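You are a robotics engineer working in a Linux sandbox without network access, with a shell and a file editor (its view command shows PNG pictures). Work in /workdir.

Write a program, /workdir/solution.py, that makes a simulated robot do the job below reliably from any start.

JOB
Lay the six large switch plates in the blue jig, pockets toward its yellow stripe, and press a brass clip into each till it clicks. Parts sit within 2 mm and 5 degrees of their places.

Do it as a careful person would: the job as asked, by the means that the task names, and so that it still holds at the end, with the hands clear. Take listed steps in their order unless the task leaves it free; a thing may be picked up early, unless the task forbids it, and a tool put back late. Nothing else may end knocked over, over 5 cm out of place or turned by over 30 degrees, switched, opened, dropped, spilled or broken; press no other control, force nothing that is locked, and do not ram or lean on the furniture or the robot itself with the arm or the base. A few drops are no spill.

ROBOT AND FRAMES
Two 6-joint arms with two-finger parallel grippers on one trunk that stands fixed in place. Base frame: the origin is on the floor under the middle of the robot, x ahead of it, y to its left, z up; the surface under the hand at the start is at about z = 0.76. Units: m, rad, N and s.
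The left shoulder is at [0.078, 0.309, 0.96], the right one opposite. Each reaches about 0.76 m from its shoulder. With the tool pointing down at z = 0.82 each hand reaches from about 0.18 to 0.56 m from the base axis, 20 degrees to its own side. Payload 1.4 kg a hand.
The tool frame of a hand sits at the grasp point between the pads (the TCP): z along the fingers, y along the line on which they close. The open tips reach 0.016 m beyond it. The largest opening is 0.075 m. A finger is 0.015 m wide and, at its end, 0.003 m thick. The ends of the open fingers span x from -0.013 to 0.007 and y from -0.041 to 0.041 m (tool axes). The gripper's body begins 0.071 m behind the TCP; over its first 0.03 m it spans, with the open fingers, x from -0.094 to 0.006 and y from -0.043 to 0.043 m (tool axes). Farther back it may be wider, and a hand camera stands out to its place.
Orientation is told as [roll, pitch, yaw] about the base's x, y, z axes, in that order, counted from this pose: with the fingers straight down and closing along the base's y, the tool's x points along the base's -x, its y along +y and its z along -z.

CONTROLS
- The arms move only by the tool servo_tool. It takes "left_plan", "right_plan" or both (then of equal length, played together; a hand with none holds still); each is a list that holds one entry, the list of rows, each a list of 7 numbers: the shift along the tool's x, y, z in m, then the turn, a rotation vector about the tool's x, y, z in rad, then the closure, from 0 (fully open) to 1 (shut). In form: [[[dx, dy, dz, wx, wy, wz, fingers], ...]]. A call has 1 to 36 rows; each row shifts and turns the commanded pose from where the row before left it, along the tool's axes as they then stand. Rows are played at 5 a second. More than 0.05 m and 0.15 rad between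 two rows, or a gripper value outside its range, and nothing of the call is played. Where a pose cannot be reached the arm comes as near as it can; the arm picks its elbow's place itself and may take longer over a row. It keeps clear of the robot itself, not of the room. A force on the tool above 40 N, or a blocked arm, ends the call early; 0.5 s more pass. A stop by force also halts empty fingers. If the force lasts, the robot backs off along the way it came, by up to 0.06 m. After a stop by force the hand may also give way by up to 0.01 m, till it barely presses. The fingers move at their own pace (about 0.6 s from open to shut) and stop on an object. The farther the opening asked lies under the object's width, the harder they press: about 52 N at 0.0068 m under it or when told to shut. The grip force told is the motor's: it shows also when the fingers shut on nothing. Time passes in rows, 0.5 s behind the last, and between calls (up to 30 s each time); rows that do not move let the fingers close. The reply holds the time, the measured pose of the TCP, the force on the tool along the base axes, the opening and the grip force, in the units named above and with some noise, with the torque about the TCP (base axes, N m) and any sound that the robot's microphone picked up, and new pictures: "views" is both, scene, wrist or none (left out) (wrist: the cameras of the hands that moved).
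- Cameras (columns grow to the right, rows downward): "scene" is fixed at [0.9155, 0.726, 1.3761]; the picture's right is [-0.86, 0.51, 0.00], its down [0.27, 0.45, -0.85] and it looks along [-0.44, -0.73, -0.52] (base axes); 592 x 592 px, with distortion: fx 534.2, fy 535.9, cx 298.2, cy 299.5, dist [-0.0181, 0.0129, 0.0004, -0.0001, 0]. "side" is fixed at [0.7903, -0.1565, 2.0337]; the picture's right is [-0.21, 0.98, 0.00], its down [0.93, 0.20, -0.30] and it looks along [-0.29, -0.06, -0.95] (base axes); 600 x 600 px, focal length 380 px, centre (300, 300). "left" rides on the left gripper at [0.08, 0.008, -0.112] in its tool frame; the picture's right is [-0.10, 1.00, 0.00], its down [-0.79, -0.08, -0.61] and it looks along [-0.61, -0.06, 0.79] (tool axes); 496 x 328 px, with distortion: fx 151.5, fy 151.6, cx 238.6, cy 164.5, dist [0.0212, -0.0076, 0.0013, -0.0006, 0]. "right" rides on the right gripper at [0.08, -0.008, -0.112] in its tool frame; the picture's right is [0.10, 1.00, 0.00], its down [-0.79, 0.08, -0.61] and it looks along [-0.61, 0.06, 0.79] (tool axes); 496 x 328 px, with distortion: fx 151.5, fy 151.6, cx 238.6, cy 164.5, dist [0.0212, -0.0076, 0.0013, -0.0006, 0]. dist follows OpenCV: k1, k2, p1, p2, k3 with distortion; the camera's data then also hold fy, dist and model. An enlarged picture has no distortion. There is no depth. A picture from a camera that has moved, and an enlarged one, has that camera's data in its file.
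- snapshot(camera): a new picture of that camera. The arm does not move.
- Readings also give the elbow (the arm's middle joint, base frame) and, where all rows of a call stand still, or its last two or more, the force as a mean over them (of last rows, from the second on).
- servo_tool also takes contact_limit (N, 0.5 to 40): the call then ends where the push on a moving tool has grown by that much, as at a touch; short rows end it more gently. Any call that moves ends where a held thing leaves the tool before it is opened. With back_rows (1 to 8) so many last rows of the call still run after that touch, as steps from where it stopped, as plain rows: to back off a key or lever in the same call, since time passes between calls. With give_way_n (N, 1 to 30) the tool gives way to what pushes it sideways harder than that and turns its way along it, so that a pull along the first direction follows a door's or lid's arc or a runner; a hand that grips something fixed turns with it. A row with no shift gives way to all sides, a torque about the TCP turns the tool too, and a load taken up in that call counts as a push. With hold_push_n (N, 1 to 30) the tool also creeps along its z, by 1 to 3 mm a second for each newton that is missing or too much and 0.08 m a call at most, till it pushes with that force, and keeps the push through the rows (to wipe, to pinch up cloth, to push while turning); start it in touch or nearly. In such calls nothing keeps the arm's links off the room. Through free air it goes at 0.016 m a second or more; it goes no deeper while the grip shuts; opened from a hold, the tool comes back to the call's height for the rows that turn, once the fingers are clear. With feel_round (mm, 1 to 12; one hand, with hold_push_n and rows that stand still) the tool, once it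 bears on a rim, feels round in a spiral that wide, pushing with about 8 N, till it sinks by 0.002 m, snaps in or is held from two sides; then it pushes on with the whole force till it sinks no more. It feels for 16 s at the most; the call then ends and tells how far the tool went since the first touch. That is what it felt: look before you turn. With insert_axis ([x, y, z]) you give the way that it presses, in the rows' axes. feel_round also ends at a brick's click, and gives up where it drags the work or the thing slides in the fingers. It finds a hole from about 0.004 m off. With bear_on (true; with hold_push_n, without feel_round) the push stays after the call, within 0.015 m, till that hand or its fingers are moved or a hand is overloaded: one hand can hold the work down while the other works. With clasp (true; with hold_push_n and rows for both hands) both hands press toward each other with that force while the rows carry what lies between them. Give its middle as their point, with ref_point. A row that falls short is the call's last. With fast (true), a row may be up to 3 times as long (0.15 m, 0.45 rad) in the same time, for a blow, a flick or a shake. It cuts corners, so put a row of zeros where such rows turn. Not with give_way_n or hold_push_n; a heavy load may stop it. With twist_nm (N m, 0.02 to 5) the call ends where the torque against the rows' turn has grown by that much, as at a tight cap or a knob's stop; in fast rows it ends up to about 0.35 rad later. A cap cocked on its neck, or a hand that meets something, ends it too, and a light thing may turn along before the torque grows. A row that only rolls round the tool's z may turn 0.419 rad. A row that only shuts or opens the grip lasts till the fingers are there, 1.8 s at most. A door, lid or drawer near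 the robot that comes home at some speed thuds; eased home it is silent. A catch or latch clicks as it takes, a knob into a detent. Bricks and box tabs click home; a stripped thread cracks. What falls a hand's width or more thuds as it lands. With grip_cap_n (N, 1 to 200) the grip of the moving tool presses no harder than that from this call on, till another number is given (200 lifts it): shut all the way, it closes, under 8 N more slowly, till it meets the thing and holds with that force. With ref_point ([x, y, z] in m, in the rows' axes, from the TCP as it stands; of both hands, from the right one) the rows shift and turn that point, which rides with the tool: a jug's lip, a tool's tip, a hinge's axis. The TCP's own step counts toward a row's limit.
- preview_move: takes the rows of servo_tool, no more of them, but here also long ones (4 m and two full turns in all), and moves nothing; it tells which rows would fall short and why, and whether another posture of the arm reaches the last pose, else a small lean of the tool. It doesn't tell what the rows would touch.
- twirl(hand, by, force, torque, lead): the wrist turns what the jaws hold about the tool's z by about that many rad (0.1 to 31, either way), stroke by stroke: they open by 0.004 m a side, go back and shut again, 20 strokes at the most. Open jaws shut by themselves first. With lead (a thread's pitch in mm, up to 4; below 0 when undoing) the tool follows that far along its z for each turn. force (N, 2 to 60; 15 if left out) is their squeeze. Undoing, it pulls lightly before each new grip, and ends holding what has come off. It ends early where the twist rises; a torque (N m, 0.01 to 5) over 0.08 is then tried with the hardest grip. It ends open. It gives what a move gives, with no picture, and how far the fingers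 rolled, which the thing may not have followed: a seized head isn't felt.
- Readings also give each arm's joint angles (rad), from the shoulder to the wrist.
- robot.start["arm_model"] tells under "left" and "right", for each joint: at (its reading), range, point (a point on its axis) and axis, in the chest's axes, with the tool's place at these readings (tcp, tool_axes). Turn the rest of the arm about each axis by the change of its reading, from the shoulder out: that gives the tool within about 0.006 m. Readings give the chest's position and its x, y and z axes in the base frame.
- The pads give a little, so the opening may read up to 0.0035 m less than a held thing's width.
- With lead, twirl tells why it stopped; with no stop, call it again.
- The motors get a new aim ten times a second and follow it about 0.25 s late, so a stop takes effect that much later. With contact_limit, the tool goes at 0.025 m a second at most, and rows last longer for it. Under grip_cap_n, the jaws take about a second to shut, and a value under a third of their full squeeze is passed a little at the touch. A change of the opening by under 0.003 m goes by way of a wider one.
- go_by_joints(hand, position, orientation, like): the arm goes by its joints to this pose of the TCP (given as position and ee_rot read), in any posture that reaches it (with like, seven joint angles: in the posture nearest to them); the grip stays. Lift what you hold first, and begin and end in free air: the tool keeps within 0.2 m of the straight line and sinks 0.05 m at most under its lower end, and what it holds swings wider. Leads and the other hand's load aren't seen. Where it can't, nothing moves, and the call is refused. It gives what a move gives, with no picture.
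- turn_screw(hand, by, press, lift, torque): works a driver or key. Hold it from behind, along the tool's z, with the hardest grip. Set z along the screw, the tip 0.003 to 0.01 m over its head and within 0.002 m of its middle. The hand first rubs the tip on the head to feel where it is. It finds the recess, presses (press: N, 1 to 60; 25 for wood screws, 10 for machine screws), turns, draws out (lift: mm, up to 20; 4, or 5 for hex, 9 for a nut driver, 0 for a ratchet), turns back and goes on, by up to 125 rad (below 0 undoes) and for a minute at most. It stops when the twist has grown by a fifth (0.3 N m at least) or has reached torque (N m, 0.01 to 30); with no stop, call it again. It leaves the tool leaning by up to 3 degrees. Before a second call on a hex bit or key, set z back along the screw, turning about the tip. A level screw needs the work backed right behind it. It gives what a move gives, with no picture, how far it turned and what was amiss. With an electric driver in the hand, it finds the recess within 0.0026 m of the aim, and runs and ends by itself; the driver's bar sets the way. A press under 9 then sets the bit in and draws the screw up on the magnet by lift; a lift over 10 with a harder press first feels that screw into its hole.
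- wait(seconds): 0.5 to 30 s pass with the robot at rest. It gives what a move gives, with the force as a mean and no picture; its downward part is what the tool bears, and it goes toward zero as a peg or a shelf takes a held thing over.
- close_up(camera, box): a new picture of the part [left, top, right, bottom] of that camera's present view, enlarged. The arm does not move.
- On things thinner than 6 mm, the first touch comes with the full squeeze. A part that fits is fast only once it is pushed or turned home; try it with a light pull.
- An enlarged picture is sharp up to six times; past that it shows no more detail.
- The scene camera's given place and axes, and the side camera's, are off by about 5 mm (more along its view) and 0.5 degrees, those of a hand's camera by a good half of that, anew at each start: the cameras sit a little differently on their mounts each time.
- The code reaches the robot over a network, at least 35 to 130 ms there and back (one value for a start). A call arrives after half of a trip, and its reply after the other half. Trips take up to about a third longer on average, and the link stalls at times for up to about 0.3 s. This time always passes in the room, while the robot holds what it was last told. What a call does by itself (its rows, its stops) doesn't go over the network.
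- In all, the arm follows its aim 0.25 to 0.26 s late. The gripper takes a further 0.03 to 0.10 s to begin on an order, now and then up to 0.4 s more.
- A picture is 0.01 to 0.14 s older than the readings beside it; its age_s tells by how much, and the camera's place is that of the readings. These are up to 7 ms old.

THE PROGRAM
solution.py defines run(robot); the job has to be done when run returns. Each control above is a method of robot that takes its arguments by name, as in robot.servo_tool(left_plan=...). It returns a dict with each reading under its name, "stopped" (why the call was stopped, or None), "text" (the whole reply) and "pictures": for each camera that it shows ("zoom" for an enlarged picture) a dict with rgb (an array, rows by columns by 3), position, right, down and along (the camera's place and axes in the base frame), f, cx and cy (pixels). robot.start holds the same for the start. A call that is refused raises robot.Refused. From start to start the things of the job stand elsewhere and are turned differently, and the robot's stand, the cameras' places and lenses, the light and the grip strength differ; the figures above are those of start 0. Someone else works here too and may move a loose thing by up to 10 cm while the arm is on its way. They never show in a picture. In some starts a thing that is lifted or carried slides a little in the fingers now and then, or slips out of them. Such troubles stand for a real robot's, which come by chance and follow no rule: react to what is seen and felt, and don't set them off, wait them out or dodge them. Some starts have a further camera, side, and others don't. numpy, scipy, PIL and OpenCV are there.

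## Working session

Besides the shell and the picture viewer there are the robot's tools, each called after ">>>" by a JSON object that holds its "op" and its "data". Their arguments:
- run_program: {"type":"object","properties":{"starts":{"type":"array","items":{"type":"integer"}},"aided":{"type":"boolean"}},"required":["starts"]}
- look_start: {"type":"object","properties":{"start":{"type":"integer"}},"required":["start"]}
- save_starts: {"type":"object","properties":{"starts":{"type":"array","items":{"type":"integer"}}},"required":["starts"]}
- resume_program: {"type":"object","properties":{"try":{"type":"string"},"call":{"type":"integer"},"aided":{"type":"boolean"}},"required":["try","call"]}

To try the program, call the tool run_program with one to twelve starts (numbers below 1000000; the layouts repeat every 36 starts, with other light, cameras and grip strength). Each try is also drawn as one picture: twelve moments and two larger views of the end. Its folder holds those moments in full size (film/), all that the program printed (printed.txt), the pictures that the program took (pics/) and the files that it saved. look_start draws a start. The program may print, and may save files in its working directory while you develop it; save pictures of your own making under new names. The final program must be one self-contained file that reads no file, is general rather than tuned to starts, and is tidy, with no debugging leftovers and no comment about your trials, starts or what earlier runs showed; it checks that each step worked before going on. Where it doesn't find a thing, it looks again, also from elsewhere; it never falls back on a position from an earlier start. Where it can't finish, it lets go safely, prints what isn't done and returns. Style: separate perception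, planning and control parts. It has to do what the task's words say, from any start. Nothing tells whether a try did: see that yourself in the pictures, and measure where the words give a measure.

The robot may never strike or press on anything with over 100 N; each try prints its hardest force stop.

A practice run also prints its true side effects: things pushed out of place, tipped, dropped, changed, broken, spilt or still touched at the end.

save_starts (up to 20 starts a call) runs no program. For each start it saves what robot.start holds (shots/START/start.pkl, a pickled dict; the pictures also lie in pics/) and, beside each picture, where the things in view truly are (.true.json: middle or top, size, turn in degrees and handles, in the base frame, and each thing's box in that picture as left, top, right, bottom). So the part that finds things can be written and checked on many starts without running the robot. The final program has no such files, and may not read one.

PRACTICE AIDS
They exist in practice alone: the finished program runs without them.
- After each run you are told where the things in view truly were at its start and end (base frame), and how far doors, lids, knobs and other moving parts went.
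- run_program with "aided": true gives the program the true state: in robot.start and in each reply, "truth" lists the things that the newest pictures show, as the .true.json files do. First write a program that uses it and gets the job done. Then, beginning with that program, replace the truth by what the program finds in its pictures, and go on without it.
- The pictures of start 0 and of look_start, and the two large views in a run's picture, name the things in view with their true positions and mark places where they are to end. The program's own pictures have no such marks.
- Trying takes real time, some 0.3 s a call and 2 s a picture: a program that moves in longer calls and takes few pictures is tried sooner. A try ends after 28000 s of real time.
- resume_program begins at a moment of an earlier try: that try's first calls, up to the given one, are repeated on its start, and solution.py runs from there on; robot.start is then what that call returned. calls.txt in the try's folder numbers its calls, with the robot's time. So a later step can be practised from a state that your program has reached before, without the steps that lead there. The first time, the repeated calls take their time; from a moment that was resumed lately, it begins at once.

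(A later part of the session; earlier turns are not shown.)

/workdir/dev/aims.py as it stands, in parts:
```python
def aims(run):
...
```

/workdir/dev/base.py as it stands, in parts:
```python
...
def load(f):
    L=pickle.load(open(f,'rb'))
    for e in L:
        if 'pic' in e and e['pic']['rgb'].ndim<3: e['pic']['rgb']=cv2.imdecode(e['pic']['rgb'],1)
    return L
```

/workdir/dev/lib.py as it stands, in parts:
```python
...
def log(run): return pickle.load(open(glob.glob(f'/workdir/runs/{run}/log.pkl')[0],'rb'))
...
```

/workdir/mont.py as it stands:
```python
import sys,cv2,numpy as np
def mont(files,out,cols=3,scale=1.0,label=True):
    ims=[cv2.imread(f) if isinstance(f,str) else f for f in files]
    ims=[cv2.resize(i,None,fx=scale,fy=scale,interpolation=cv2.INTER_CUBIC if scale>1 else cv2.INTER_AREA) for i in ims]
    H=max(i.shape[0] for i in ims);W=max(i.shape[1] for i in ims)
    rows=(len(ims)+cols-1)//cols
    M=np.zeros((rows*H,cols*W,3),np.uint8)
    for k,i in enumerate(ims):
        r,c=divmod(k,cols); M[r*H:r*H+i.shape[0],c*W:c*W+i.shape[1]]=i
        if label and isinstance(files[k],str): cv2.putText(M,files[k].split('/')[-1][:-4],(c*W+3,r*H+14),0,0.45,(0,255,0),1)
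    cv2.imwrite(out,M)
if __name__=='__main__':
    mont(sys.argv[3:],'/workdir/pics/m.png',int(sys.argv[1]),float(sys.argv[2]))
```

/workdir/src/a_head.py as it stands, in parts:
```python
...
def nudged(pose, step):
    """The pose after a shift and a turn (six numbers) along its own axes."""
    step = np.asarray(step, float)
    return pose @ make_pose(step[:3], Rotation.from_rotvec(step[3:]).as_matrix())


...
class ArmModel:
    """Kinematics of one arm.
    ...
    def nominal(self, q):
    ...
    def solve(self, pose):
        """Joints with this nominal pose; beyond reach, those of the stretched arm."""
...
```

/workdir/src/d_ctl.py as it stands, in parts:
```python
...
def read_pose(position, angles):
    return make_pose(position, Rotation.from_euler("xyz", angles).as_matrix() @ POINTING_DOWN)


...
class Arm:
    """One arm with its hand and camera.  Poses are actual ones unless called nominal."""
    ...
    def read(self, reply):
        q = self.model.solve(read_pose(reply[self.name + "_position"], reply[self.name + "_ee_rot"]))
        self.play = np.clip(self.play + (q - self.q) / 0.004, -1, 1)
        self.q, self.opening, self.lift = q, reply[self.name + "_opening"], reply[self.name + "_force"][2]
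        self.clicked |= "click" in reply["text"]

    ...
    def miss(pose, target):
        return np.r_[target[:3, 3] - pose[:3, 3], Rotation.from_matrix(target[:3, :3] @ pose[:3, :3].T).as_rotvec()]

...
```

```bash
cd /workdir && cat src/c_plan.py; cat src/z_debug.py; cat src/x3.py; cat build.py; cat dev/lib.py; cat dev/trace.py; cat dev/aims.py; cat dev/show.py
```

```text
# ======================================================================
# Planning
# ======================================================================

def park_joints(side):
    return np.array([0.75 * side, 0.1, 0.0, -0.15, 0.0, 0.0])


def view_pose(model, point, yaw, tilt, span, angle=18 * DEG, roll=0.0):
    """Tool pose whose camera is `span` from a point and sees it `angle` off the tool's z.

    The fingertips are 30 degrees off; points at smaller angles are clear of them.
    """
    rotation = hand_rotation(yaw, tilt, roll)
    sight = rotation @ (-np.sin(angle), 0, np.cos(angle))
    return make_pose(np.asarray(point) - span * sight - rotation @ model.mount[:3, 3], rotation)


def lowest_point(model, tool):
    """Height above the table of the fingertips or the camera, whichever is lower."""
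    tip, camera = carry(tool, [(0, 0, TIP_Z), model.mount[:3, 3]])[:, 2]
    return min(tip, camera - 0.02) - TABLE_Z


def plan_view(model, point, span, tilt=0.0, turn=0.0, roll=0.0, angle=18 * DEG, clearance=0.04):
    """A pose that views the point much as asked and that the arm reaches, or None."""
    for more_span, more_tilt in itertools.product((0, 0.04, 0.08, 0.14, 0.2), np.arange(0, 45, 5) * DEG):
        if tilt + more_tilt < 42 * DEG:
            pose = view_pose(model, point, model.bearing(point) + turn, tilt + more_tilt, span + more_span, angle, roll)
            out = np.hypot(*(pose[:2, 3] - model.base[:2]))
            if model.slack(pose) > 0.05 and lowest_point(model, pose) > clearance and out > 0.2 and pose[0, 3] > 0.24:
                return pose
    return None


def plan_lift(model, pose, height):
    """The pose `height` higher, drawn in toward the shoulder as far as the arm needs."""
    inward = rot_z(model.bearing(pose[:3, 3])) @ (-1, 0, 0)
    options = [make_pose(inward * pull) @ raised(pose, height) for pull in np.arange(0, 0.1, 0.002)]
    return next((option for option in options if model.slack(option) > 0), max(options, key=model.slack))


def survey_points(model, shift=0.0):
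    """Places on the table that together cover one arm's reach; `shift` moves them between those."""
    rings = ((0.3, (-40, 0, 40)), (0.41, (42, 18, -6, -30)), (0.52, (-28, -8, 12, 32)), (0.64, (26, 10, -6, -22)))
    return [model.base * (1, 1, 0) + rot_z(-model.side * (bearing + 10 * shift) * DEG) @ (out + 0.05 * shift, 0, TABLE_Z)
            for out, bearings in rings for bearing in bearings]


@dataclass(eq=False)
class Part:
    """A loose part where it was last seen, and the grasps that failed on it."""
    kind: Kind
    pose: np.ndarray
    failed: list = field(default_factory=list)


class Obstacles:
    """Boxes to keep clear of, each given by the pose of its foot and its size."""

    def __init__(self, boxes):
        self.frames = np.array([inverse(pose @ make_pose((0, 0, size[2] / 2))) for pose, size in boxes])
        self.halves = np.array([size / 2 for _, size in boxes])

    def room(self, points):
        """Least distance of some points from the boxes; below 0 inside one."""
        local = np.einsum("bij,pj->pbi", self.frames[:, :3, :3], points) + self.frames[:, :3, 3]
        return (np.abs(local) - self.halves).max(2).min()


@dataclass
class Grasp:
    """A way to hold a part: the hand faces `quarter` right angles from the part's x axis."""
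    kind: Kind
    quarter: int
    tilt: float
    ahead: float = 0.0
    gap: float = 5 * MM

    @property
    def width(self):
        return self.kind.size[1 - self.quarter % 2]

    @property
    def hold(self):
        """The tool's pose in the part's frame, with the fingertips clear of the seat's rim."""
        upright = 1 - self.tilt / (45 * DEG)
        height = 3.5 * MM + upright * (self.kind.seat_depth - 2.5 * MM)
        corner = rot_z(self.quarter * np.pi / 2) @ (self.ahead - upright * TIP_FRONT, 0, height)
        rotation = hand_rotation(self.quarter * np.pi / 2, self.tilt)
        return make_pose(corner - rotation @ (TIP_FRONT, 0, TIP_Z), rotation)

    @property
    def outline(self):
        """Points on the opened fingers and under the camera, in the tool frame."""
        fingers = [(x, side * (self.width / 2 + y), z) for z, thickness, back in FINGER_SECTIONS[:3]
                   for x in np.linspace(back, TIP_FRONT, 4) for y in (0, self.gap + thickness) for side in (-1, 1)]
        return np.array(fingers + [(0.095, y, -0.098) for y in (-0.025, 0, 0.025)])


@dataclass
class Move:
    """One arm takes a part to a goal: its seat in a slot or, with no slot, a spot on the table."""
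    cost: float
    model: ArmModel
    part: Part
    grasp: Grasp
    goal: np.ndarray
    slot: int = None


HOVER = 0.018
TILTS = np.arange(0, 49, 3) * DEG
SEATING_TILTS = TILTS[:6]


def backed_off(tool, length):
    return nudged(tool, (0, 0, -length, 0, 0, 0))


def clear_of_trunk(model, tool):
    return all(x > 0.16 for x in carry(tool, [model.mount[:3, 3], ArmModel.TOOL])[:, 0])


def reaches(model, tool, slack=0.02):
    return model.slack(tool) > slack and model.slack(backed_off(tool, HOVER)) > 0 and clear_of_trunk(model, tool)


def tilt_cost(tilt):
    return (tilt / 0.3) ** 2 + 0.5 * (tilt > 0)


def plan_grasps(model, part, obstacles):
    """The grasps that an arm can make on a part, each with its cost, the cheapest first."""
    options = []
    if np.hypot(*(part.pose[:2, 3] - model.base[:2])) > 0.8:
        return options
    for quarter, shift in itertools.product(range(4), (0, -1, 1, -2, 2)):
        for tilt in TILTS:
            grasp = Grasp(part.kind, quarter, tilt, shift * part.kind.size[quarter % 2] / 7)
            tool = part.pose @ grasp.hold
            if reaches(model, tool):
                for grasp.gap in (5 * MM, 3.5 * MM, 2.5 * MM):
                    lack = max(2 * MM - obstacles.room(carry(tool, grasp.outline)), 0)
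                    if not lack:
                        break
                cost = tilt_cost(tilt) + 0.8 * abs(shift) + 0.5 * (quarter % 2) + (5 * MM - grasp.gap) / (2 * MM)
                options.append((cost + lack / (0.3 * MM) + 3 * part.failed.count((model.side, quarter)), grasp))
                if tilt >= SEATING_TILTS[-1]:
                    break
    return sorted(options, key=lambda option: option[0])


def seat_choices(kind, jig, slot):
    """The poses in which a part is right in this slot."""
    seat = jig @ seat_pose(kind, slot)
    return [seat @ make_pose(rotation=rot_z(turn)) for turn in np.arange(0, 6, kind.period)]


def plan_seating(model, part, grasps, jig, slot):
    """The cheapest move that takes a part straight to a slot, or None."""
    seats = seat_choices(part.kind, jig, slot)
    for cost, grasp in grasps:
        for seat in seats:
            if grasp.tilt <= SEATING_TILTS[-1] and reaches(model, seat @ grasp.hold, 0.06):
                return Move(cost, model, part, grasp, seat, slot)
    return None


def free_spots(kind, obstacles, clutter):
    """Places on the table where a part can be put down and taken up again at any angle."""
    radius = np.hypot(*kind.size[:2]) / 2 + 0.02
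    disc = np.array([(x, y, 5 * MM) for x, y in itertools.product(np.linspace(-radius, radius, 17), repeat=2)
                     if np.hypot(x, y) <= radius])
    grid = itertools.product(np.arange(0.26, 0.6, 0.02), np.arange(-0.5, 0.51, 0.02), [TABLE_Z])
    return [spot for spot in np.array(list(grid)) if clutter.at(spot + disc) < 0.012 and obstacles.room(spot + disc) > 0]


def plan_staging(model, part, grasps, spots, next_holds, toward):
    """A move to a free spot from where one of the next holds, each an arm and a hold, can take over."""
    spots = sorted(spots, key=lambda spot: np.linalg.norm(spot - part.pose[:3, 3]) + np.linalg.norm(spot - toward))
    tried = set()
    for cost, grasp in grasps:
        if grasp.quarter in tried or cost > grasps[0][0] + 3:
            continue
        tried.add(grasp.quarter)
        hold = grasp.hold
        for spot, turn in itertools.product(spots, np.array([0, 30, -30, 60, -60, 90, -90]) * DEG):
            goal = make_pose(spot, rot_z(model.bearing(spot) + turn - grasp.quarter * np.pi / 2))
            if (reaches(model, goal @ hold, 0.1) and any(reaches(other, goal @ then, 0.15) for other, then in next_holds)
                    and all(model.slack(tool) > -0.01 and clear_of_trunk(model, tool)
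                            for tool in plan_carry(model, part.pose @ hold, goal @ hold, 0.028))):
                return Move(cost, model, part, grasp, goal)
    return None


def plan_move(models, grasps, slots, jig, spots):
    """The next move, given for each part the grasps of each arm; None if no part can be moved."""
    parts = [part for part in grasps if any(grasps[part].values())]
    if not parts:
        return None
    kind = parts[0].kind
    seating_holds = {slot: [] for slot in slots}
    for slot, model, quarter in itertools.product(slots, models, range(4)):
        holds = (Grasp(kind, quarter, tilt).hold for tilt in SEATING_TILTS[:4])
        seating_holds[slot] += itertools.islice(((model, hold) for hold in holds if any(
            reaches(model, seat @ hold, 0.1) for seat in seat_choices(kind, jig, slot))), 1)

    direct, costs = {}, np.zeros((len(parts), len(slots)))
    for (i, part), (j, slot) in itertools.product(enumerate(parts), enumerate(slots)):
        moves = filter(None, (plan_seating(model, part, grasps[part][model], jig, slot) for model in models))
        direct[i, j] = min(moves, key=lambda move: move.cost, default=None)
        takers = [model for model, _ in seating_holds[slot]]
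        staged = min(options[0][0] + (6 if model in takers else 7 + 4 * options[0][1].tilt)
                     for model, options in grasps[part].items() if options)
        if direct[i, j] and direct[i, j].cost > staged:
            direct[i, j] = None
        costs[i, j] = (direct[i, j].cost if direct[i, j] else staged) + distance(part.pose, jig @ slot_pose(slot))

    upright_holds = [(model, Grasp(kind, quarter, 0).hold) for model in models for quarter in range(4)]
    for i, j in sorted(zip(*linear_sum_assignment(costs)), key=lambda pair: costs[pair]):
        if direct[i, j]:
            return direct[i, j]
        model, options = min(((m, o) for m, o in grasps[parts[i]].items() if o), key=lambda pair: pair[1][0][0])
        for next_holds in (seating_holds[slots[j]], upright_holds):
            move = plan_staging(model, parts[i], options, spots, next_holds, (jig @ slot_pose(slots[j]))[:3, 3])
            if move:
                return move
    return None


def squared(held, quarter):
    """A part's pose in the tool frame once the closing fingers have centred and squared it."""
    across = held[:3, 1 - quarter % 2]
    turn = Rotation.from_rotvec(np.cross(across * np.sign(across[1]), (0, 1, 0))).as_matrix()
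    return make_pose(held[:3, 3] * (1, 0, 1), turn @ held[:3, :3])


def plan_carry(model, start, goal, height):
    """Tool poses that lift a held part, take it across level, and end `height` over the goal."""
    turns = [model.motors(pose) for pose in (start, goal)]
    sweep = (turns[1] - turns[0]) @ (1, 0, 0, 0, 0, 1)
    sweep += wrapped(np.arctan2(*goal[1::-1, 1]) - np.arctan2(*start[1::-1, 1]) - sweep)
    unturned = make_pose(goal[:3, 3], rot_z(-sweep) @ goal[:3, :3])
    rest = Rotation.from_matrix(unturned[:3, :3] @ start[:3, :3].T).as_rotvec()
    count = int(max(distance(start, goal) / 0.022, abs(sweep) / 0.12)) + 1
    way = []
    for share in np.linspace(0, 1, count + 1):
        place = start[:3, 3] + share * (goal[:3, 3] - start[:3, 3])
        rotation = rot_z(share * sweep) @ Rotation.from_rotvec(share * rest).as_matrix() @ start[:3, :3]
        way.append(plan_lift(model, make_pose((*place[:2], goal[2, 3]), rotation), height))
    return way


def plan_insertions(model, kind, seat, held):
    """Ways to seat a held part, as lists of tool poses, the easiest for the arm first.

    The arm is too coarse to hit the seat outright.  So one corner of the part dips
    into it, is drawn against both walls, and the part is then levelled there.
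    """
    stages = np.array([(3.5, 3, 1), (3.5, -4, 1), (-4.5, -4, 1), (-4.5, -4.5, 0)])
    ways = []
    for signs in np.array(list(itertools.product((-1, 1), repeat=2))):
        corner = np.r_[signs * kind.size[:2] / 2, 0]
        dip = 2.6 * MM / kind.size[1::-1] * signs[::-1] * (-1, 1)
        way = []
        for inward, height, share in stages:
            pose = nudged(seat, (0, 0, 0, *dip * share, 0))
            aim = corner + np.r_[-signs * inward * MM, kind.seat_depth + height * MM]
            way.append(make_pose(carry(seat, aim) - carry(pose, corner)) @ pose @ inverse(held))
        if min(map(model.slack, way)) > 0:
            ways.append(way)
    return sorted(ways, key=lambda way: -model.motors(way[0])[2])


# ---- development harness (never part of the final file)
import pickle, traceback, time
np.set_printoptions(precision=3, suppress=True, linewidth=200)
LOG = []
STATE = dict(t=0.0, calls=0, truth=None)
def DBG(tag, **kw):
    e = dict(tag=tag, t=STATE['t'], call=STATE['calls'])
    for k, v in kw.items():
        if isinstance(v, Picture):
            v = dict(png=cv2.imencode('.jpg', v.rgb, [cv2.IMWRITE_JPEG_QUALITY, 97])[1], f=v.focal, centre=v.centre, pose=v.pose, hidden=cv2.imencode('.png', v.hidden)[1])
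        elif isinstance(v, Fit): v = dict(vars(v))
        elif isinstance(v, Kind): v = v.name
        elif isinstance(v, np.ndarray): v = v.astype(np.float32) if v.size > 100 else v.copy()
        e[k] = v
    LOG.append(e)
class Proxy:
    def __init__(s, robot): s._r = robot; s.start = robot.start; s.Refused = robot.Refused; STATE['truth'] = robot.start.get('truth')
    def __getattr__(s, n):
        f = getattr(s._r, n)
        def g(**kw):
            r = f(**kw); STATE['calls'] += 1; STATE['t'] = r.get('t', STATE['t'])
            LOG.append(dict(tag='call', n=n, t=STATE['t'], call=STATE['calls'], kw=kw, r={k: v for k, v in r.items() if k != 'pictures'}))
            return r
        return g
def guarded(body):
    def run(robot):
        t0 = time.process_time()
        try: body(Proxy(robot))
        except Exception: print(traceback.format_exc()[-900:])
        finally:
            pickle.dump(LOG, open('log.pkl', 'wb')); print('t %.0f calls %d cpu %.0f' % (STATE['t'], STATE['calls'], time.process_time() - t0))
    return run
if 'run' in globals(): run = guarded(run)
def resync(arm, t):
    r = arm.robot.go_by_joints(hand=arm.name, position=t[:3, 3].tolist(), orientation=Rotation.from_matrix(t[:3, :3] @ POINTING_DOWN).as_euler('xyz').tolist()); arm.read(r); arm.aim = t
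    return r
def body(robot):
    b = Bench(robot); arm = b.arms[1]; m = arm.model; rng = np.random.default_rng(1)
    for rad in (0.36, 0.46, 0.52, 0.56, 0.62):
        for k in range(4):
            br = rng.uniform(-0.4, 0.5); p = m.base * (1, 1, 0) + rot_z(br) @ (rad, 0, 0.83); yaw = br + rng.uniform(-0.5, 0.5)
            T = next(T for T in (make_pose(p, hand_rotation(yaw, t)) for t in TILTS) if reaches(m, T))
            b.fly(arm, plan_lift(m, backed_off(T, HOVER), 0.025)); q0 = arm.q; t0 = STATE['t']; a = arm.aim
            r = resync(arm, a); q1 = arm.q
            DBG('sync', q0=q0, q1=q1, aim=m.solve(a)); dt = STATE['t'] - t0
            arm.travel(backed_off(T, HOVER), step=0.012); e0 = arm.miss(arm.pose, backed_off(T, HOVER))[:3] * 1e3
            arm.travel(T, step=0.006); e1 = arm.miss(arm.pose, T)[:3] * 1e3; n = STATE['calls']
            s = arm.settle(T, np.array([1.5, 1.5, 0.8, 20, 20, 20]) * 1e-3, 5)
            print(rad, 'q2 %.2f dt %.1f' % (arm.q[2], dt), ((q1 - q0) * 1e3).round(0), e0.round(1), e1.round(1), STATE['calls'] - n, '%.1f' % s)
    print(r['text'][:60])
run = guarded(body)
import sys,re
parts=['a_head','b_see','c_plan','d_ctl','e_job']
src=''.join(open(f'/workdir/src/{p}.py').read() for p in parts)
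if len(sys.argv)>1 and sys.argv[1]=='final':
    src=''.join(l for l in src.splitlines(True) if 'DBG(' not in l)
else:
    src+=open('/workdir/src/z_debug.py').read()
    for a in sys.argv[1:]: src+=open(f'/workdir/src/{a}.py').read()
open('/workdir/solution.py','w').write(src); compile(src,'s','exec')
import sys,pickle,glob; sys.path.insert(0,'/workdir')
from mont import mont
for p in ['a_head','b_see','c_plan','d_ctl','e_job']: exec(open(f'/workdir/src/{p}.py').read())
np.set_printoptions(precision=3,suppress=True,linewidth=200)
def DBG(*a,**k): pass
def log(run): return pickle.load(open(glob.glob(f'/workdir/runs/{run}/log.pkl')[0],'rb'))
def pic(d):
    p=Picture(dict(rgb=cv2.imdecode(d['png'],1),f=d['f'],cx=d['centre'][0]+.5,cy=d['centre'][1]+.5),d['pose']); p.hidden=cv2.imdecode(d['hidden'],0); return p
def draw(p,items=(),k=1,text=''):
    im=cv2.resize(p.rgb[...,::-1],None,fx=k,fy=k,interpolation=cv2.INTER_CUBIC)
    cs,_=cv2.findContours(cv2.resize(p.hidden,None,fx=k,fy=k),cv2.RETR_LIST,cv2.CHAIN_APPROX_NONE); cv2.drawContours(im,cs,-1,(0,160,0),1)
    for edges,pose in items:
        mid=(edges[:,:3]+edges[:,3:6])/2; s=carry(inverse(pose),p.pose[:3,3])-mid; sh=(s*edges[:,6:9]).sum(1)>edges[:,9]*np.linalg.norm(s,axis=1)
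        for a,b in p.project(carry(pose,edges[sh,:6].reshape(-1,2,3))):
            cv2.line(im,tuple((((a*.7+b*.3+.5)*k-.5)*16).astype(int)),tuple((((a*.3+b*.7+.5)*k-.5)*16).astype(int)),(0,0,255),1,cv2.LINE_AA,4)
    cv2.putText(im,text,(4,14),0,0.45,(0,0,0),3);cv2.putText(im,text,(4,14),0,0.45,(0,255,255),1)
    return im
TR=pickle.load(open('/workdir/dev/truth.pkl','rb'))
exec(open('/workdir/dev/lib.py').read())
run=sys.argv[1]; a=int(sys.argv[2]) if len(sys.argv)>2 else 0; b=int(sys.argv[3]) if len(sys.argv)>3 else 1e9
def f(v,n=1): return '['+' '.join(f'{x:.{n}f}' for x in np.ravel(v))+']'
for e in log(run):
    if not a<=e['call']<=b: continue
    t=e['tag']; p=f"{e['call']}"
    if t=='touch': print(p,'touch tip',f(e['tip']*1e3),'model',f(e['by_model']*1e3),'F',e['lift'],'%.2f'%e['fit']['score'])
    elif t=='cal': print(p,'cal',e['misses'])
    elif t=='move': g=e['grasp']; print(f"\n{p} t{e['t']:.0f} {e['kind']} {e['arm'][0]} q{g[0]} t{g[1]/DEG:.0f} a{g[2]*1e3:.0f} g{g[3]*1e3:.1f} {f(e['pose'][:3,3],3)}>{e['slot'] if e['slot'] is not None else f(e['goal'][:2,3],2)}",end=' ')
    elif t=='hover': print(f"hov {e['fit']['score']:.2f}{f(step_between(e['was'],e['fit']['pose'])[:3]*1e3)}",end=' ')
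    elif t=='grip': print(f"grip{f(e['miss'][:3]*1e3)} o{(e['opening']-e['width'])*1e3:.1f}",end=' ')
    elif t=='held': d=step_between(e['was'],e['fit']['pose'])*1e3; print(f"h{e['fit']['score']:.2f}"+(f(d[:3])+f(d[3:],0) if abs(d[:3]).max()>1 or abs(d[3:]).max()>25 else ''),end=' ')
    elif t=='track': d=step_between(e['was'],e['fit']['pose'])*1e3; print((f"j{e['fit']['score']:.2f}"+f(d[:3])+' ') if abs(d[:3]).max()>1.5 or e['fit']['score']<0.8 else '',end='')
    elif t=='inserted': print(f"IN{f(e['off'][:3])}"+('click' if e['clicked'] else ''),end=' ')
    elif t=='press': print(f"p{e['depth']*1e3:.0f}:{e['lift']:.0f}N"+('click' if e['clicked'] else ''),end=' ')
    elif t=='inspect': print(f"insp{e['fit']['score']:.2f}{f(e['off'][:3])}{f(e['off'][3:],0)}",end=' ')
    elif t=='setback': print(f"\n  {p} SETBACK {e['text']}",end=' ')
    elif t=='call' and 'text' in e['r']:
        x=[l for l in e['r']['text'].split('\n') if l and not l.startswith(('left_','right_','chest','t:','left joints','right joints','stops so far')) and 'picture' not in l and e['n']!='close_up']
        if x: print('<'+p+' '+' '.join(x)[:110]+'>',end=' ')
print()
def aims(run):
    L=log(run); s=int(run.split('start')[1]); out=[]
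    A={}
    for n,side in (('left',1),('right',-1)):
        A[n]=None
    first=[e for e in L if e['tag']=='call' and e['n']=='servo_tool'][0]
    st=pickle.load(open(f'shots/{s%36}/start.pkl','rb'))
    for n in A: A[n]=read_pose(st[n+'_position'],st[n+'_ee_rot'])
    Q={n:None for n in A}
    for e in L:
        if e['tag']=='call' and e['n']=='servo_tool':
            n='right' if 'right_plan' in e['kw'] else 'left'; r=e['r']; m=ArmModel(1 if n=='left' else -1,np.eye(4))
            prev=m.solve(A[n])
            for row in e['kw'][n+'_plan'][0]: A[n]=nudged(A[n],row[:6])
            P=read_pose(r[n+'_position'],r[n+'_ee_rot']); q=m.solve(P)
            if r['stopped'] or 'out of reach' in r['text']: A[n]=P
            elif Q[n] is not None: out.append(dict(call=e['call'],n=n,aim=m.solve(A[n]),prev=prev,q=q,q0=Q[n],z=P[2,3],rows=len(e['kw'][n+'_plan'][0]),F=r[n+'_force'],dp=(P[:3,3]-A[n][:3,3]),t=e['t']))
            Q[n]=q
    return out
exec(open('/workdir/dev/lib.py').read())
# usage: show.py run tags first last cols
run=sys.argv[1]; tags=sys.argv[2].split(','); a=int(sys.argv[3]); b=int(sys.argv[4]); cols=int(sys.argv[5]) if len(sys.argv)>5 else 3
ims=[]
K={'plate':PLATE,'clip':CLIP}
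for e in log(run):
    if 'picture' in e and (e['tag'] in tags or tags==['all']) and a<=e['call']<=b:
        p=pic(e['picture']); items=[]; t=f"{e['call']} {e['tag']}"
        edges=e['edges'] if 'edges' in e else K[e['kind']].edges if 'kind' in e else None
        for f in ([e['fit']] if e.get('fit') else [])+list(e.get('fits',[])):
            items.append((K[f['kind']].edges if 'kind' in f else edges,f['pose'])); t+=' %.2f/%.2f'%(f['score'],f['seen'])
        ims.append(draw(p,items,1,t+' '+str(e.get('note',''))))
print(len(ims)); mont(ims[:15],'pics/m.png',cols,1)
```

```bash
cd /workdir && ls runs; cat runs/014_start14/printed.txt; cat > /tmp/a14.py <<'E'
exec(open('/workdir/dev/lib.py').read())
L=log('014_start14'); n='right'; m=ArmModel(-1,np.eye(4))
st=pickle.load(open('shots/14/start.pkl','rb')); A=read_pose(st[n+'_position'],st[n+'_ee_rot']); q0=m.solve(A)
for e in L:
    if e['tag']!='call': continue
    r=e['r']
    if e['n']=='go_by_joints':
        A=read_pose(e['kw']['position'],e['kw']['orientation']); 
    elif 'right_plan' in e['kw']:
        for row in e['kw'][n+'_plan'][0]: A=nudged(A,row[:6])
    else: continue
    P=read_pose(r[n+'_position'],r[n+'_ee_rot']); q=m.solve(P); a=m.solve(A)
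    J=np.array(r['right_joint angles'])
    if 60<=e['call']<=140: print(e['call'],e['n'][:2],len(e['kw'].get('right_plan',[[]])[0]),'q2 %.2f'%q[2],'aim-q',((a-q)*1e3).round(0).astype(int),'dq',((q-q0)*1e3).round(0).astype(int),'dp',((P[:3,3]-A[:3,3])*1e3).round(1),'F',r['right_force'],r['stopped'] or '', 'OOR' if 'out of reach' in r['text'] else '')
    q0=q
E
python3 /tmp/a14.py
```

```text
002_start1
004_start0
005_start0
005_start1
006_start0
006_start11
006_start17
006_start5
007_start2
007_start7
008_start2
008_start7
009_start2
009_start7
010_start22
010_start35
010_start4
010_start8
011_start14
011_start25
011_start30
012_start14
012_start25
012_start30
013_start14
013_start25
014_start14
0.36 q2 0.06 dt 0.8 [ 1.  2. -2. -1.  1. -1.] [1.6 0.9 0.5] [ 0.9  0.9 -0.4] 0 0.6
0.36 q2 0.07 dt 0.7 [-1. -2.  1. -3.  2.  1.] [-0.2 -1.4 -0.6] [ 0.4 -1.3  0.3] 0 0.8
0.36 q2 0.05 dt 0.7 [ 0.  0. -1.  1. -0. -0.] [2.4 1.3 1. ] [1.9 0.5 0.8] 1 0.4
0.36 q2 0.04 dt 1.0 [ 0. -0. -4.  2. -0. -0.] [0.6 0.6 0.7] [0.7 0.8 0.1] 0 0.6
0.46 q2 -0.72 dt 0.8 [ 1. -0. -6.  2. -1. -3.] [ 3.7 -0.4  5.4] [ 0.1 -0.8 -0.5] 0 0.6
0.46 q2 -0.78 dt 0.8 [-0.  5. -6. -6.  0.  0.] [1.7 2.8 5.1] [1.1 1.7 1.8] 1 0.8
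0.46 q2 -0.74 dt 0.8 [-0.  2. -4.  2.  0.  0.] [ 2.1 -1.6  6.1] [ 2.5 -0.9  3.2] 5 1.0
0.46 q2 -0.80 dt 0.8 [ -0.  11. -26.   1.   0.   0.] [ 2.9 -1.5  4.8] [ 1.6 -1.7  3. ] 4 0.9
0.52 q2 -0.91 dt 0.8 [  1.   0. -14.   2.  -2.  -2.] [ 0.2 -2.3  2.7] [ 1.2 -2.3  3.3] 5 7.4
0.52 q2 -0.96 dt 0.8 [ -0.   9. -19.  10.   0.   0.] [ 4.3  1.7 10.8] [ 0.6  1.5 -2.2] 5 3.3
0.52 q2 -0.96 dt 0.8 [-1. 30. 28. 18.  0. -0.] [0.  0.8 3.7] [0.3 0.3 0.6] 0 0.8
0.52 q2 -0.97 dt 0.8 [  1.  10. -30.  19.  -2.  -1.] [-2.4 -1.6  6.4] [ 1.6 -0.1  1.8] 5 4.4
0.56 q2 -1.01 dt 0.8 [  1.  18. -16.  20.  -1.  -1.] [-0.3  2.4  8. ] [-5.3 -0.5  0.1] 1 1.0
0.56 q2 -0.96 dt 0.7 [ -1.   6. -11.   6.  -0.  -1.] [-1.8 -2.6 -2.3] [-1.9 -3.4  0.3] 5 6.3
0.56 q2 -1.14 dt 0.8 [-0.  1. -1.  1.  0.  0.] [ 1.8 -3.1 10.2] [-1.3  0.8  3.7] 5 3.5
0.56 q2 -1.06 dt 0.8 [ -0. -17.  26.  -6.   1.   2.] [3.  1.2 4.9] [-3.2 -1.5 -2.6] 5 6.2
0.62 q2 -0.94 dt 0.8 [ 0. -1.  2. -1. -0. -0.] [ 3.3  2.7 12.5] [1.  3.5 1.3] 4 0.6
0.62 q2 -1.06 dt 0.8 [ 0. -3.  7. -5. -1. -2.] [ 4.7 -2.7 19.6] [1.4 1.4 2.7] 5 2.9
0.62 q2 -0.87 dt 0.8 [-2. -6.  3. -4.  1.  1.] [ 0.2 -1.9  5. ] [-1.  -1.5 -0.8] 1 1.0
0.62 q2 -1.10 dt 0.8 [ 0. -0. -3. -1. -1.  0.] [1.2 2.7 6.7] [ 2.1 -1.1  4.5] 2 0.4
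t: 181.4
left_position: [0.2546, 0.4804, 1.0214]
left_ee_rot
t 186 calls 135 cpu 1
60 se 2 q2 -0.92 aim-q [ 3 -8 -6  1  9 -1] dq [ -3   8  20 -14   2   1] dp [-2.9 -2.2 -5.7] F [4.3, -0.2, -0.5]  
61 se 2 q2 -0.94 aim-q [  2   8 -11   9   9   1] dq [ -2  -8 -25  15   2  -1] dp [ 0.  -2.9  1.1] F [1.3, -0.2, 0.0]  
62 se 2 q2 -0.96 aim-q [ -1  -7  29 -20  13   0] dq [  1   7 -11   7  -1   0] dp [ 0.7 -1.5  4.1] F [0.5, -0.8, 0.8]  
63 se 10 q2 -1.14 aim-q [ 1 -7 47 -6 -4  8] dq [ 498  -26 -183  162    3   14] dp [6.4 2.2 8.8] F [-5.3, -1.4, -1.4]  
64 go 0 q2 -1.11 aim-q [  2 -37  19 -23  -4   8] dq [-1 30 28 18  0  0] dp [ -4.7  -1.3 -13.8] F [7.1, 2.2, 0.8]  
65 se 3 q2 -0.99 aim-q [ -3 -39  43 -30  -6   6] dq [  -1  -13  124 -127   -7   -1] dp [-2.5  2.1 -8.5] F [7.1, 1.6, 0.1]  
66 se 4 q2 -0.96 aim-q [ -1   5  26 -22   9   7] dq [ -4  15  31 -51   5   3] dp [1.6 0.  9.1] F [0.7, 0.2, 0.9]  
67 se 12 q2 -1.09 aim-q [ -4  23 -37  28  10   8] dq [-229  -48 -130  160  140  679] dp [1.6 0.6 2.3] F [-5.1, -0.1, -0.1]  
68 go 0 q2 -1.12 aim-q [-5 13 -7 10 12  9] dq [  1  10 -30  19  -2  -1] dp [1.8 0.8 4.9] F [-4.9, -0.2, -0.3]  
69 se 5 q2 -0.98 aim-q [-3 -3 19  1  8  6] dq [   0   28  133 -130    2    1] dp [3.9 0.4 3.4] F [4.2, 0.0, 0.7]  
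70 se 3 q2 -0.95 aim-q [  0  11   9 -13   1  -2] dq [  4   9  33 -34  -3  -5] dp [ 0.4 -0.3  7.9] F [-2.6, -0.7, 0.6]  
71 se 2 q2 -0.94 aim-q [  3   2 -25   9  -1   4] dq [-3 -2  9 -9  1  3] dp [-3.4 -1.7 -5.6] F [-2.5, 0.1, -0.8]  
72 se 2 q2 -0.99 aim-q [-2  2 21 -8  7  0] dq [  2  -2 -44  24   3   0] dp [ 3.2 -0.   6.8] F [4.3, 0.3, 1.6]  
73 se 2 q2 -0.94 aim-q [  0 -15  -2 -10   2   0] dq [  0  15  44 -14  -2   0] dp [-4.8 -0.5 -8.1] F [4.4, 0.6, -0.7]  
74 se 2 q2 -0.99 aim-q [ 1 10 -4  2  0  0] dq [ -1 -10 -44  22   0   0] dp [ 0.7 -0.3  3.9] F [-7.4, -0.2, -1.4]  
75 se 2 q2 -0.97 aim-q [  1 -13  16 -14   1  -1] dq [-1 13 13 -9 -1  1] dp [-1.4 -0.7 -2.4] F [-3.8, 0.0, 0.6]  
76 se 10 q2 -1.15 aim-q [ 5 -1 34 -8 -5 -7] dq [ 410  -32 -177  -40  -13 -244] dp [ 4.8 -0.4  9.6] F [-5.5, -2.6, -1.6]  
77 go 0 q2 -1.16 aim-q [  5 -18  49 -28  -4  -6] dq [  1  18 -16  20  -1  -1] dp [ 1.9 -1.7  3.4] F [1.9, 1.2, 0.4]  
78 se 5 q2 -0.96 aim-q [  3 -39  34 -22   7   1] dq [  -1  -13  206 -140    9    0] dp [ -0.5  -3.4 -11.9] F [7.1, 3.0, 0.5]  
79 se 3 q2 -1.01 aim-q [ 4 -1 18 -6 -5  0] dq [  5  47 -49 -29  -8  -7] dp [ 2.7 -0.   4.6] F [-0.1, -0.1, 1.2]  
80 se 2 q2 -1.01 aim-q [  1   4 -14  13  10   3] dq [-1 -4  1 19  9  7] dp [ 1.4 -1.7 -1.4] F [-0.9, -0.8, -0.3]  
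81 se 12 q2 -1.12 aim-q [-5 -2  7 -1 -8 -7] dq [-358  -47 -115  142 -173 -439] dp [0.4 3.9 1.1] F [-3.0, -0.1, -0.3]  
82 go 0 q2 -1.13 aim-q [-5 -7 18 -8 -7 -5] dq [ -1   6 -11   6   0  -1] dp [0.5 3.6 1. ] F [2.2, 0.6, 0.7]  
83 se 5 q2 -0.94 aim-q [ -2 -10  17  -7   5   2] dq [   0  -29  191 -155    4    4] dp [ 0.9  0.5 -0.6] F [1.6, 1.0, 0.9]  
84 se 5 q2 -0.96 aim-q [ -6  21 -25  12   1   2] dq [ -1  53 -23 -32  -3  -1] dp [-0.6  3.6  4.3] F [-4.6, -0.9, -0.5]  
85 se 2 q2 -0.98 aim-q [-5  3  1  2 -1  0] dq [ -5  -3 -12  18   1   0] dp [0.8 3.1 2. ] F [-4.5, -0.9, 0.0]  
86 se 2 q2 -0.96 aim-q [  0 -11   7  -5  -7   0] dq [  0  11  17 -10  -3   0] dp [-1.2  1.3 -4.1] F [9.3, 1.5, -0.2]  
87 se 2 q2 -0.96 aim-q [ -2   8 -34  23   1   0] dq [ 2 -8  3  0 -1  0] dp [-1.5  0.8 -5. ] F [-2.2, -0.4, -1.5]  
88 se 2 q2 -0.96 aim-q [  0  -1 -21  15  -2   0] dq [ 0  1 -2  1  2  0] dp [-1.1  0.4 -5.7] F [-1.4, -0.2, -1.1]  
89 se 2 q2 -0.96 aim-q [ -1  -2 -24  15  -4   0] dq [ 1  2  3  3 -5  0] dp [-2.3  1.  -7.5] F [-5.5, -0.4, -0.7]  
90 se 15 q2 -1.12 aim-q [ -5  12 -12  11  13  12] dq [-371  -37 -167  198  259  675] dp [1.3 0.9 3.2] F [-2.2, 1.9, -0.1]  
91 go 0 q2 -1.12 aim-q [ -5  12 -11  11  13  12] dq [ 0  1 -1  1  0  0] dp [1.3 0.8 3.2] F [-1.2, 1.0, -0.6]  
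92 se 5 q2 -1.04 aim-q [ -3  -7  15 -14   8   8] dq [  1  54  85 -91   5   3] dp [-0.9  1.2 -0.1] F [2.2, -0.1, 0.4]  
93 se 3 q2 -1.10 aim-q [  2  -5  14 -14  -4  -5] dq [  5  53 -62 -13  -9  -6] dp [-1.1 -0.6  1. ] F [-6.7, 1.3, -0.8]  
94 se 2 q2 -1.14 aim-q [  3 -16  17   0   4   3] dq [ -3  16 -42  28   7   5] dp [ 0.9 -2.5 -3.7] F [-3.2, 0.2, -0.2]  
95 se 2 q2 -1.14 aim-q [  0  19 -22  19  11   2] dq [  0 -19   6   1  -1  -2] dp [ 1.9 -2.3  4.5] F [-4.2, 1.5, -0.1]  
96 se 2 q2 -1.13 aim-q [  1 -18  30 -23   9   0] dq [-1 18  0  6  1  0] dp [-1.7 -1.5 -2.1] F [2.2, -1.0, 0.2]  
97 se 2 q2 -1.16 aim-q [ 0  2  0 -2 10 -1] dq [  0  -2 -22  15   1   1] dp [-0.6 -1.6  0.8] F [4.5, -1.1, 0.1]  
98 se 2 q2 -1.14 aim-q [-1 -4  6 -7 10  1] dq [  1   4  16 -13   0  -1] dp [-1.2 -1.  -0.9] F [2.2, -0.7, 0.0]  
99 se 15 q2 -1.11 aim-q [  2 -19  -8   0  -8  -3] dq [ 356  -92   32   65 -314 -840] dp [ -3.1  -0.1 -12.5] F [6.7, 0.5, -0.4]  
100 go 0 q2 -1.08 aim-q [  2  -2 -34   6  -9  -5] dq [  0 -17  26  -6   1   2] dp [ -5.2  -0.4 -10.8] F [5.6, 0.0, 0.5]  
101 se 3 q2 -0.99 aim-q [  0 -23   8 -17   4   4] dq [  -3    1   97 -116    1    4] dp [ -4.5  -0.7 -10.4] F [8.5, 0.7, 0.0]  
102 se 4 q2 -1.03 aim-q [ -4  20 -13   5   7   6] dq [ -2  44 -42 -36   1   3] dp [0.8 1.7 7.3] F [-5.4, 0.2, 0.0]  
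103 se 2 q2 -0.99 aim-q [ -3  -1 -24  19  -3   2] dq [  3   1  40  -4 -10  -2] dp [-1.   2.1 -6.9] F [4.2, 0.0, -0.5]  
104 se 2 q2 -1.03 aim-q [ 0  7  1  1 -2 -2] dq [  0  -7 -45  21   2   2] dp [1.2 0.4 4.2] F [-4.7, -1.1, -0.1]  
105 se 2 q2 -1.04 aim-q [  0 -11  38 -25  -2  -1] dq [ 0 11 -9  4  2  1] dp [1.  0.6 4.4] F [3.3, 0.4, 0.1]  
106 se 2 q2 -1.04 aim-q [ 1  3 18 -7  0  0] dq [-1 -3  2 -7  0  0] dp [ 2.6 -0.4  6.7] F [2.1, -0.8, -0.2]  
107 se 2 q2 -1.06 aim-q [  0 -12  49 -24   1   2] dq [  0  12 -26  13  -1  -2] dp [3.3 0.3 6.8] F [-1.6, -1.0, 0.2]  
108 se 13 q2 -0.90 aim-q [  4 -13 -13   4   9   8] dq [  45 -107  163 -307  332  628] dp [ -2.3  -3.7 -11.9] F [6.2, 0.6, -0.2]  
109 go 0 q2 -0.90 aim-q [  3 -12 -15   5   9   8] dq [ 0 -1  2 -1  0  0] dp [ -2.4  -3.6 -11.9] F [5.5, -0.1, 0.5]  
110 se 3 q2 -0.80 aim-q [  1   4 -11   2   0   3] dq [ -2  15  97 -97  -1   1] dp [-1.7 -0.9 -1.6] F [3.2, 0.3, 0.7]  
111 se 4 q2 -0.92 aim-q [  5  25 -34  21  -5  -9] dq [   6   70 -119   30   -6   -2] dp [ 0.6 -2.8  5. ] F [-1.2, 0.2, 0.4]  
112 se 2 q2 -0.91 aim-q [  3  -7 -14   1   9  -5] dq [  5   7  14 -18   5  -3] dp [-3.  -3.9 -9.5] F [3.5, 0.1, 0.1]  
113 se 2 q2 -0.94 aim-q [ 1  2 -9  0 -7 -1] dq [ -1  -2 -32  33  -3   1] dp [-1.9  0.1 -2.2] F [-3.7, -0.9, -0.4]  
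114 se 2 q2 -0.96 aim-q [  3  -2  17 -16  -3  -1] dq [ -3   2 -17   3   3   1] dp [ 0.1 -1.2  3.4] F [-4.1, -0.4, -0.5]  
115 se 2 q2 -0.94 aim-q [-2  2  8 -7  4 -2] dq [  2  -2  18 -12  -4  -6] dp [0.3 0.5 3.1] F [1.9, -0.2, 0.1]  
116 se 6 q2 -1.05 aim-q [ -6   3 -17  18  10   4] dq [ -31  -39 -114  167   93  147] dp [ 0.8  2.3 -2.4] F [1.8, 0.1, -0.5]  
117 go 0 q2 -1.05 aim-q [ -6   6 -24  22  12   6] dq [ 0 -3  7 -5 -1 -2] dp [ 0.7  2.3 -2.7] F [0.2, 0.4, 0.2]  
118 se 4 q2 -0.91 aim-q [ -6 -11  -8   3   7  -1] dq [   0   30  138 -117    3   -1] dp [-2.6  2.3 -8.8] F [5.1, 0.5, -0.7]  
119 se 4 q2 -1.04 aim-q [  3  26 -41  25  -6  -7] dq [   6   67 -133   39   -9   -7] dp [ 0.5 -1.3  3.7] F [-6.9, -0.9, -0.7]  
120 se 2 q2 -1.06 aim-q [  1 -18   6 -10   8  -5] dq [ -1  18 -22  10   6  -3] dp [ -2.7  -2.3 -10.2] F [4.6, 0.3, -0.8]  
121 se 2 q2 -1.05 aim-q [  1  13 -43  24   6   3] dq [ -1 -13  10   0   6   5] dp [-1.7 -1.7 -5.1] F [-3.2, -1.0, 0.3]  
122 se 2 q2 -1.08 aim-q [ 0 -5  6 -7  1 -6] dq [  0   5 -25   7  -1  -2] dp [-0.8 -0.8 -1.5] F [3.2, -0.1, 0.2]  
123 se 2 q2 -1.05 aim-q [ -1  10 -16   8   0  -1] dq [  1 -10  31  -8   0   1] dp [-0.4  0.8  1.4] F [-6.2, -0.9, -1.2]  
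124 se 2 q2 -1.06 aim-q [  2 -12   1  -5   0   1] dq [ -2  12 -15 -11   0  -1] dp [-2.1 -1.5 -7.3] F [4.8, 1.5, -0.6]  
125 se 16 q2 -0.84 aim-q [ -5 -24   2  -6 -11  -6] dq [-471 -183  224  -75 -253 -358] dp [ -0.9   5.6 -14.3] F [1.1, -0.7, -0.9]  
126 go 0 q2 -0.83 aim-q [ -3 -19  -1  -1 -13  -7] dq [-2 -6  3 -4  1  1] dp [ -0.5   4.4 -11.6] F [-2.1, 1.2, -1.4]  
127 se 3 q2 -0.76 aim-q [  0   5  12 -11  -7  -2] dq [  1  14  74 -84  -6   1] dp [1.4 0.9 6.1] F [1.1, -1.0, 1.3]  
128 se 4 q2 -0.87 aim-q [ -1  16 -10  11   4  -5] dq [   0   77 -111   24    4   -1] dp [ 1.7 -1.1  7.1] F [-5.0, 2.0, -0.7]  
129 se 2 q2 -0.87 aim-q [-1  1  1  2 -6 -5] dq [  1  -1  -1  10 -12  -4] dp [1.1 0.9 0.9] F [-2.9, 1.7, 0.3]  
130 se 15 q2 -1.07 aim-q [  6  26 -28  19  -9  -7] dq [ 433   17 -200  234 -293 -433] dp [ 1.2 -2.3  7. ] F [6.6, -0.6, 1.0]  
131 go 0 q2 -1.08 aim-q [  5  26 -25  20  -7  -7] dq [ 0  0 -3 -1 -1  0] dp [ 1.9 -2.3  8.3] F [-7.2, -0.8, -1.1]  
132 se 4 q2 -0.93 aim-q [  4 -17  -5   2   4  -2] dq [   0  -10  145 -124    5    1] dp [ -2.4  -3.3 -11.6] F [7.6, 0.9, 0.4]  
133 se 4 q2 -1.06 aim-q [ -4  26 -49  30   6   3] dq [  -7   93 -131   37    3   11] dp [-0.1  1.6  1.8] F [-7.0, -0.7, -0.8]  
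134 se 2 q2 -1.10 aim-q [ -2 -14  18 -15  -6  -4] dq [  2  14 -41  27  -8  -5] dp [-1.3  1.9 -3.8] F [-1.2, -0.6, -1.4]  
135 se 2 q2 -1.10 aim-q [  1   5  -7  -3 -11  -1] dq [ -1  -5   7 -14  -2   1] dp [-1.3  1.4  0. ] F [-7.1, -0.5, -0.4]  
```

```bash
cd /workdir && cat > /tmp/tau.py <<'E'
exec(open('/workdir/dev/lib.py').read()); exec(open('/workdir/dev/aims.py').read())
def jac(m,q):
    P=m.nominal(q); return np.column_stack([Arm.miss(P,m.nominal(q+1e-5*a))/1e-5 for a in np.eye(6)])
for run in sys.argv[1:]:
    L=log(run); R={e['call']:e['r'] for e in L if e['tag']=='call'}
    out=aims(run)
    for n,side in (('left',1),('right',-1)):
        m=ArmModel(side,np.eye(4)); o=[x for x in out if x['n']==n]
        D=np.array([x['aim']-x['q'] for x in o])*1e3; Q=np.array([x['q'] for x in o]); C=np.array([x['call'] for x in o])
        T=np.array([jac(m,x['q']).T@np.r_[R[x['call']][n+'_force'],R[x['call']][n+'_torque']] for x in o])
        sel=(C<125)&(Q[:,2]>-0.5)
        print(run,n,sel.sum())
        for j in range(6):
            k,b=np.polyfit(T[sel,j],D[sel,j],1); print('  j',j,'mrad/Nm %.1f b %.1f'%(k,b),'sd',D[sel,j].std().round(1),'res',(D[sel,j]-k*T[sel,j]-b).std().round(1))
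E
python3 /tmp/tau.py 013_start25 013_start14
```

```text
013_start25 left 22
  j 0 mrad/Nm -6.7 b 1.8 sd 4.3 res 4.1
  j 1 mrad/Nm -7.4 b -2.1 sd 14.3 res 13.5
  j 2 mrad/Nm -5.5 b -1.0 sd 11.9 res 11.1
  j 3 mrad/Nm 0.5 b 1.2 sd 12.8 res 12.8
  j 4 mrad/Nm -5.2 b -0.3 sd 6.4 res 6.4
  j 5 mrad/Nm -50.3 b -0.1 sd 7.1 res 6.4
013_start25 right 24
  j 0 mrad/Nm -2.7 b -1.5 sd 4.6 res 4.5
  j 1 mrad/Nm -10.1 b 2.5 sd 13.5 res 12.5
  j 2 mrad/Nm -10.2 b 0.1 sd 9.0 res 6.5
  j 3 mrad/Nm 3.8 b -3.9 sd 11.2 res 11.1
  j 4 mrad/Nm -29.8 b 1.1 sd 7.1 res 6.6
  j 5 mrad/Nm -77.0 b 3.6 sd 6.8 res 5.5
013_start14 left 8
  j 0 mrad/Nm -15.5 b -1.0 sd 6.1 res 4.8
  j 1 mrad/Nm -36.4 b -15.1 sd 8.3 res 4.7
  j 2 mrad/Nm -4.0 b 4.8 sd 3.8 res 3.5
  j 3 mrad/Nm 0.1 b -1.0 sd 9.0 res 9.0
  j 4 mrad/Nm 28.0 b -0.3 sd 7.6 res 6.9
  j 5 mrad/Nm -53.1 b 0.3 sd 6.0 res 5.3
013_start14 right 25
  j 0 mrad/Nm -8.0 b 1.8 sd 4.1 res 3.8
  j 1 mrad/Nm -3.9 b -0.5 sd 15.6 res 15.5
  j 2 mrad/Nm -9.7 b 1.4 sd 10.4 res 7.1
  j 3 mrad/Nm 7.2 b -2.3 sd 12.1 res 11.4
  j 4 mrad/Nm -12.6 b 0.8 sd 7.2 res 7.1
  j 5 mrad/Nm -38.1 b -0.1 sd 7.4 res 7.0
```

```bash
cd /workdir && cat > /tmp/drift.py <<'E'
exec(open('/workdir/dev/lib.py').read()); exec(open('/workdir/dev/aims.py').read())
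run=sys.argv[1]; n=sys.argv[2]; side=1 if n=='left' else -1
L=log(run); out=[x for x in aims(run) if x['n']==n]; m=ArmModel(side,np.eye(4))
ev={}
for e in L:
    if e['tag']=='call' and e['n']=='servo_tool' and n+'_plan' in e['kw']:
        r=e['r']
        if r['stopped'] or 'out of reach' in r['text']: ev[e['call']]='STOP '+str(r['stopped'])[:30]
    if e['tag']=='press' and e['depth']>0.02: ev.setdefault(e['call'],'P')
rows=[]
for x in out:
    dq=x['q']-x['q0']
    if x['rows']>=5 and (np.abs(dq)>0.04).all() and x['q'][2]>-0.6 and x['z']>0.82:
        off=x['aim']-x['q']-Arm.LAG*np.sign(dq)
        d=Arm.miss(m.nominal(x['q']),m.nominal(x['q']+off))*1e3
        rows.append((x['call'],'%.2f'%x['q'][2],(off*1e3).round(0).astype(int),d.round(1)))
items=sorted([(c,str(r)) for c,r in ev.items()]+[(r[0],' '.join(map(str,r[1:]))) for r in rows])
last=None
for c,s in items[:int(sys.argv[3])]:
    if s=='P' and last=='P': continue
    print(c,s); last=s
E
python3 /tmp/drift.py 013_start25 right 70
```

```text
32 -0.47 [  1 -12  17 -11   0   2] [-1.  -0.7  0.5  3.7 -4.4  3. ]
36 -0.09 [-1 -6 -2  0  7  2] [ 0.2  0.9  2.1  9.1 -0.8  0.7]
38 0.55 [-4  4 -3  1  3 -1] [ 1.  -0.4 -0.5  1.4  3.2 -3.5]
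46 0.44 [-1  4 -6 -2  0  3] [ 1.6  1.4  0.7  2.1 -3.3  1.6]
48 -0.05 [-3  0 -7  4  2 -1] [ 1.6 -0.3  1.9  2.9 -1.4 -3.7]
50 -0.09 [ 0 -2  1 -5  1 -3] [ 1.2  0.6  0.4  3.4 -5.  -3.9]
564 -0.01 [-1 -7 12 -3 -2 -9] [ -1.8   1.3  -1.   -0.1   2.8 -10.1]
587 P
671 0.01 [ 1  1 -5  3 -2 -7] [ 0.3 -0.2  1.  -2.1  0.6 -6.1]
694 P
782 0.00 [-3  3  0  1  2 -2] [-0.3 -0.1 -0.6  4.2  1.6 -4.9]
863 0.01 [-3  4 -9  6 -2  0] [-0.4 -1.2  1.  -0.1  2.8 -3.1]
890 P
1002 0.01 [ 2  2 -6  3 -3 -5] [ 0.5 -0.2  1.  -2.9  1.3 -3.1]
1103 P
1199 -0.00 [  6  -2   3   3  -6 -11] [-0.2  1.8 -0.2 -0.9  6.3 -5.3]
1347 0.00 [ 5  2 -3  0  0 -8] [ 1.7  0.7  0.1 -0.7 -0.7 -3. ]
1425 -0.16 [  8  -7   7  -5  -5 -13] [ 1.   2.1  0.5 -6.9 -3.1 -5.2]
```

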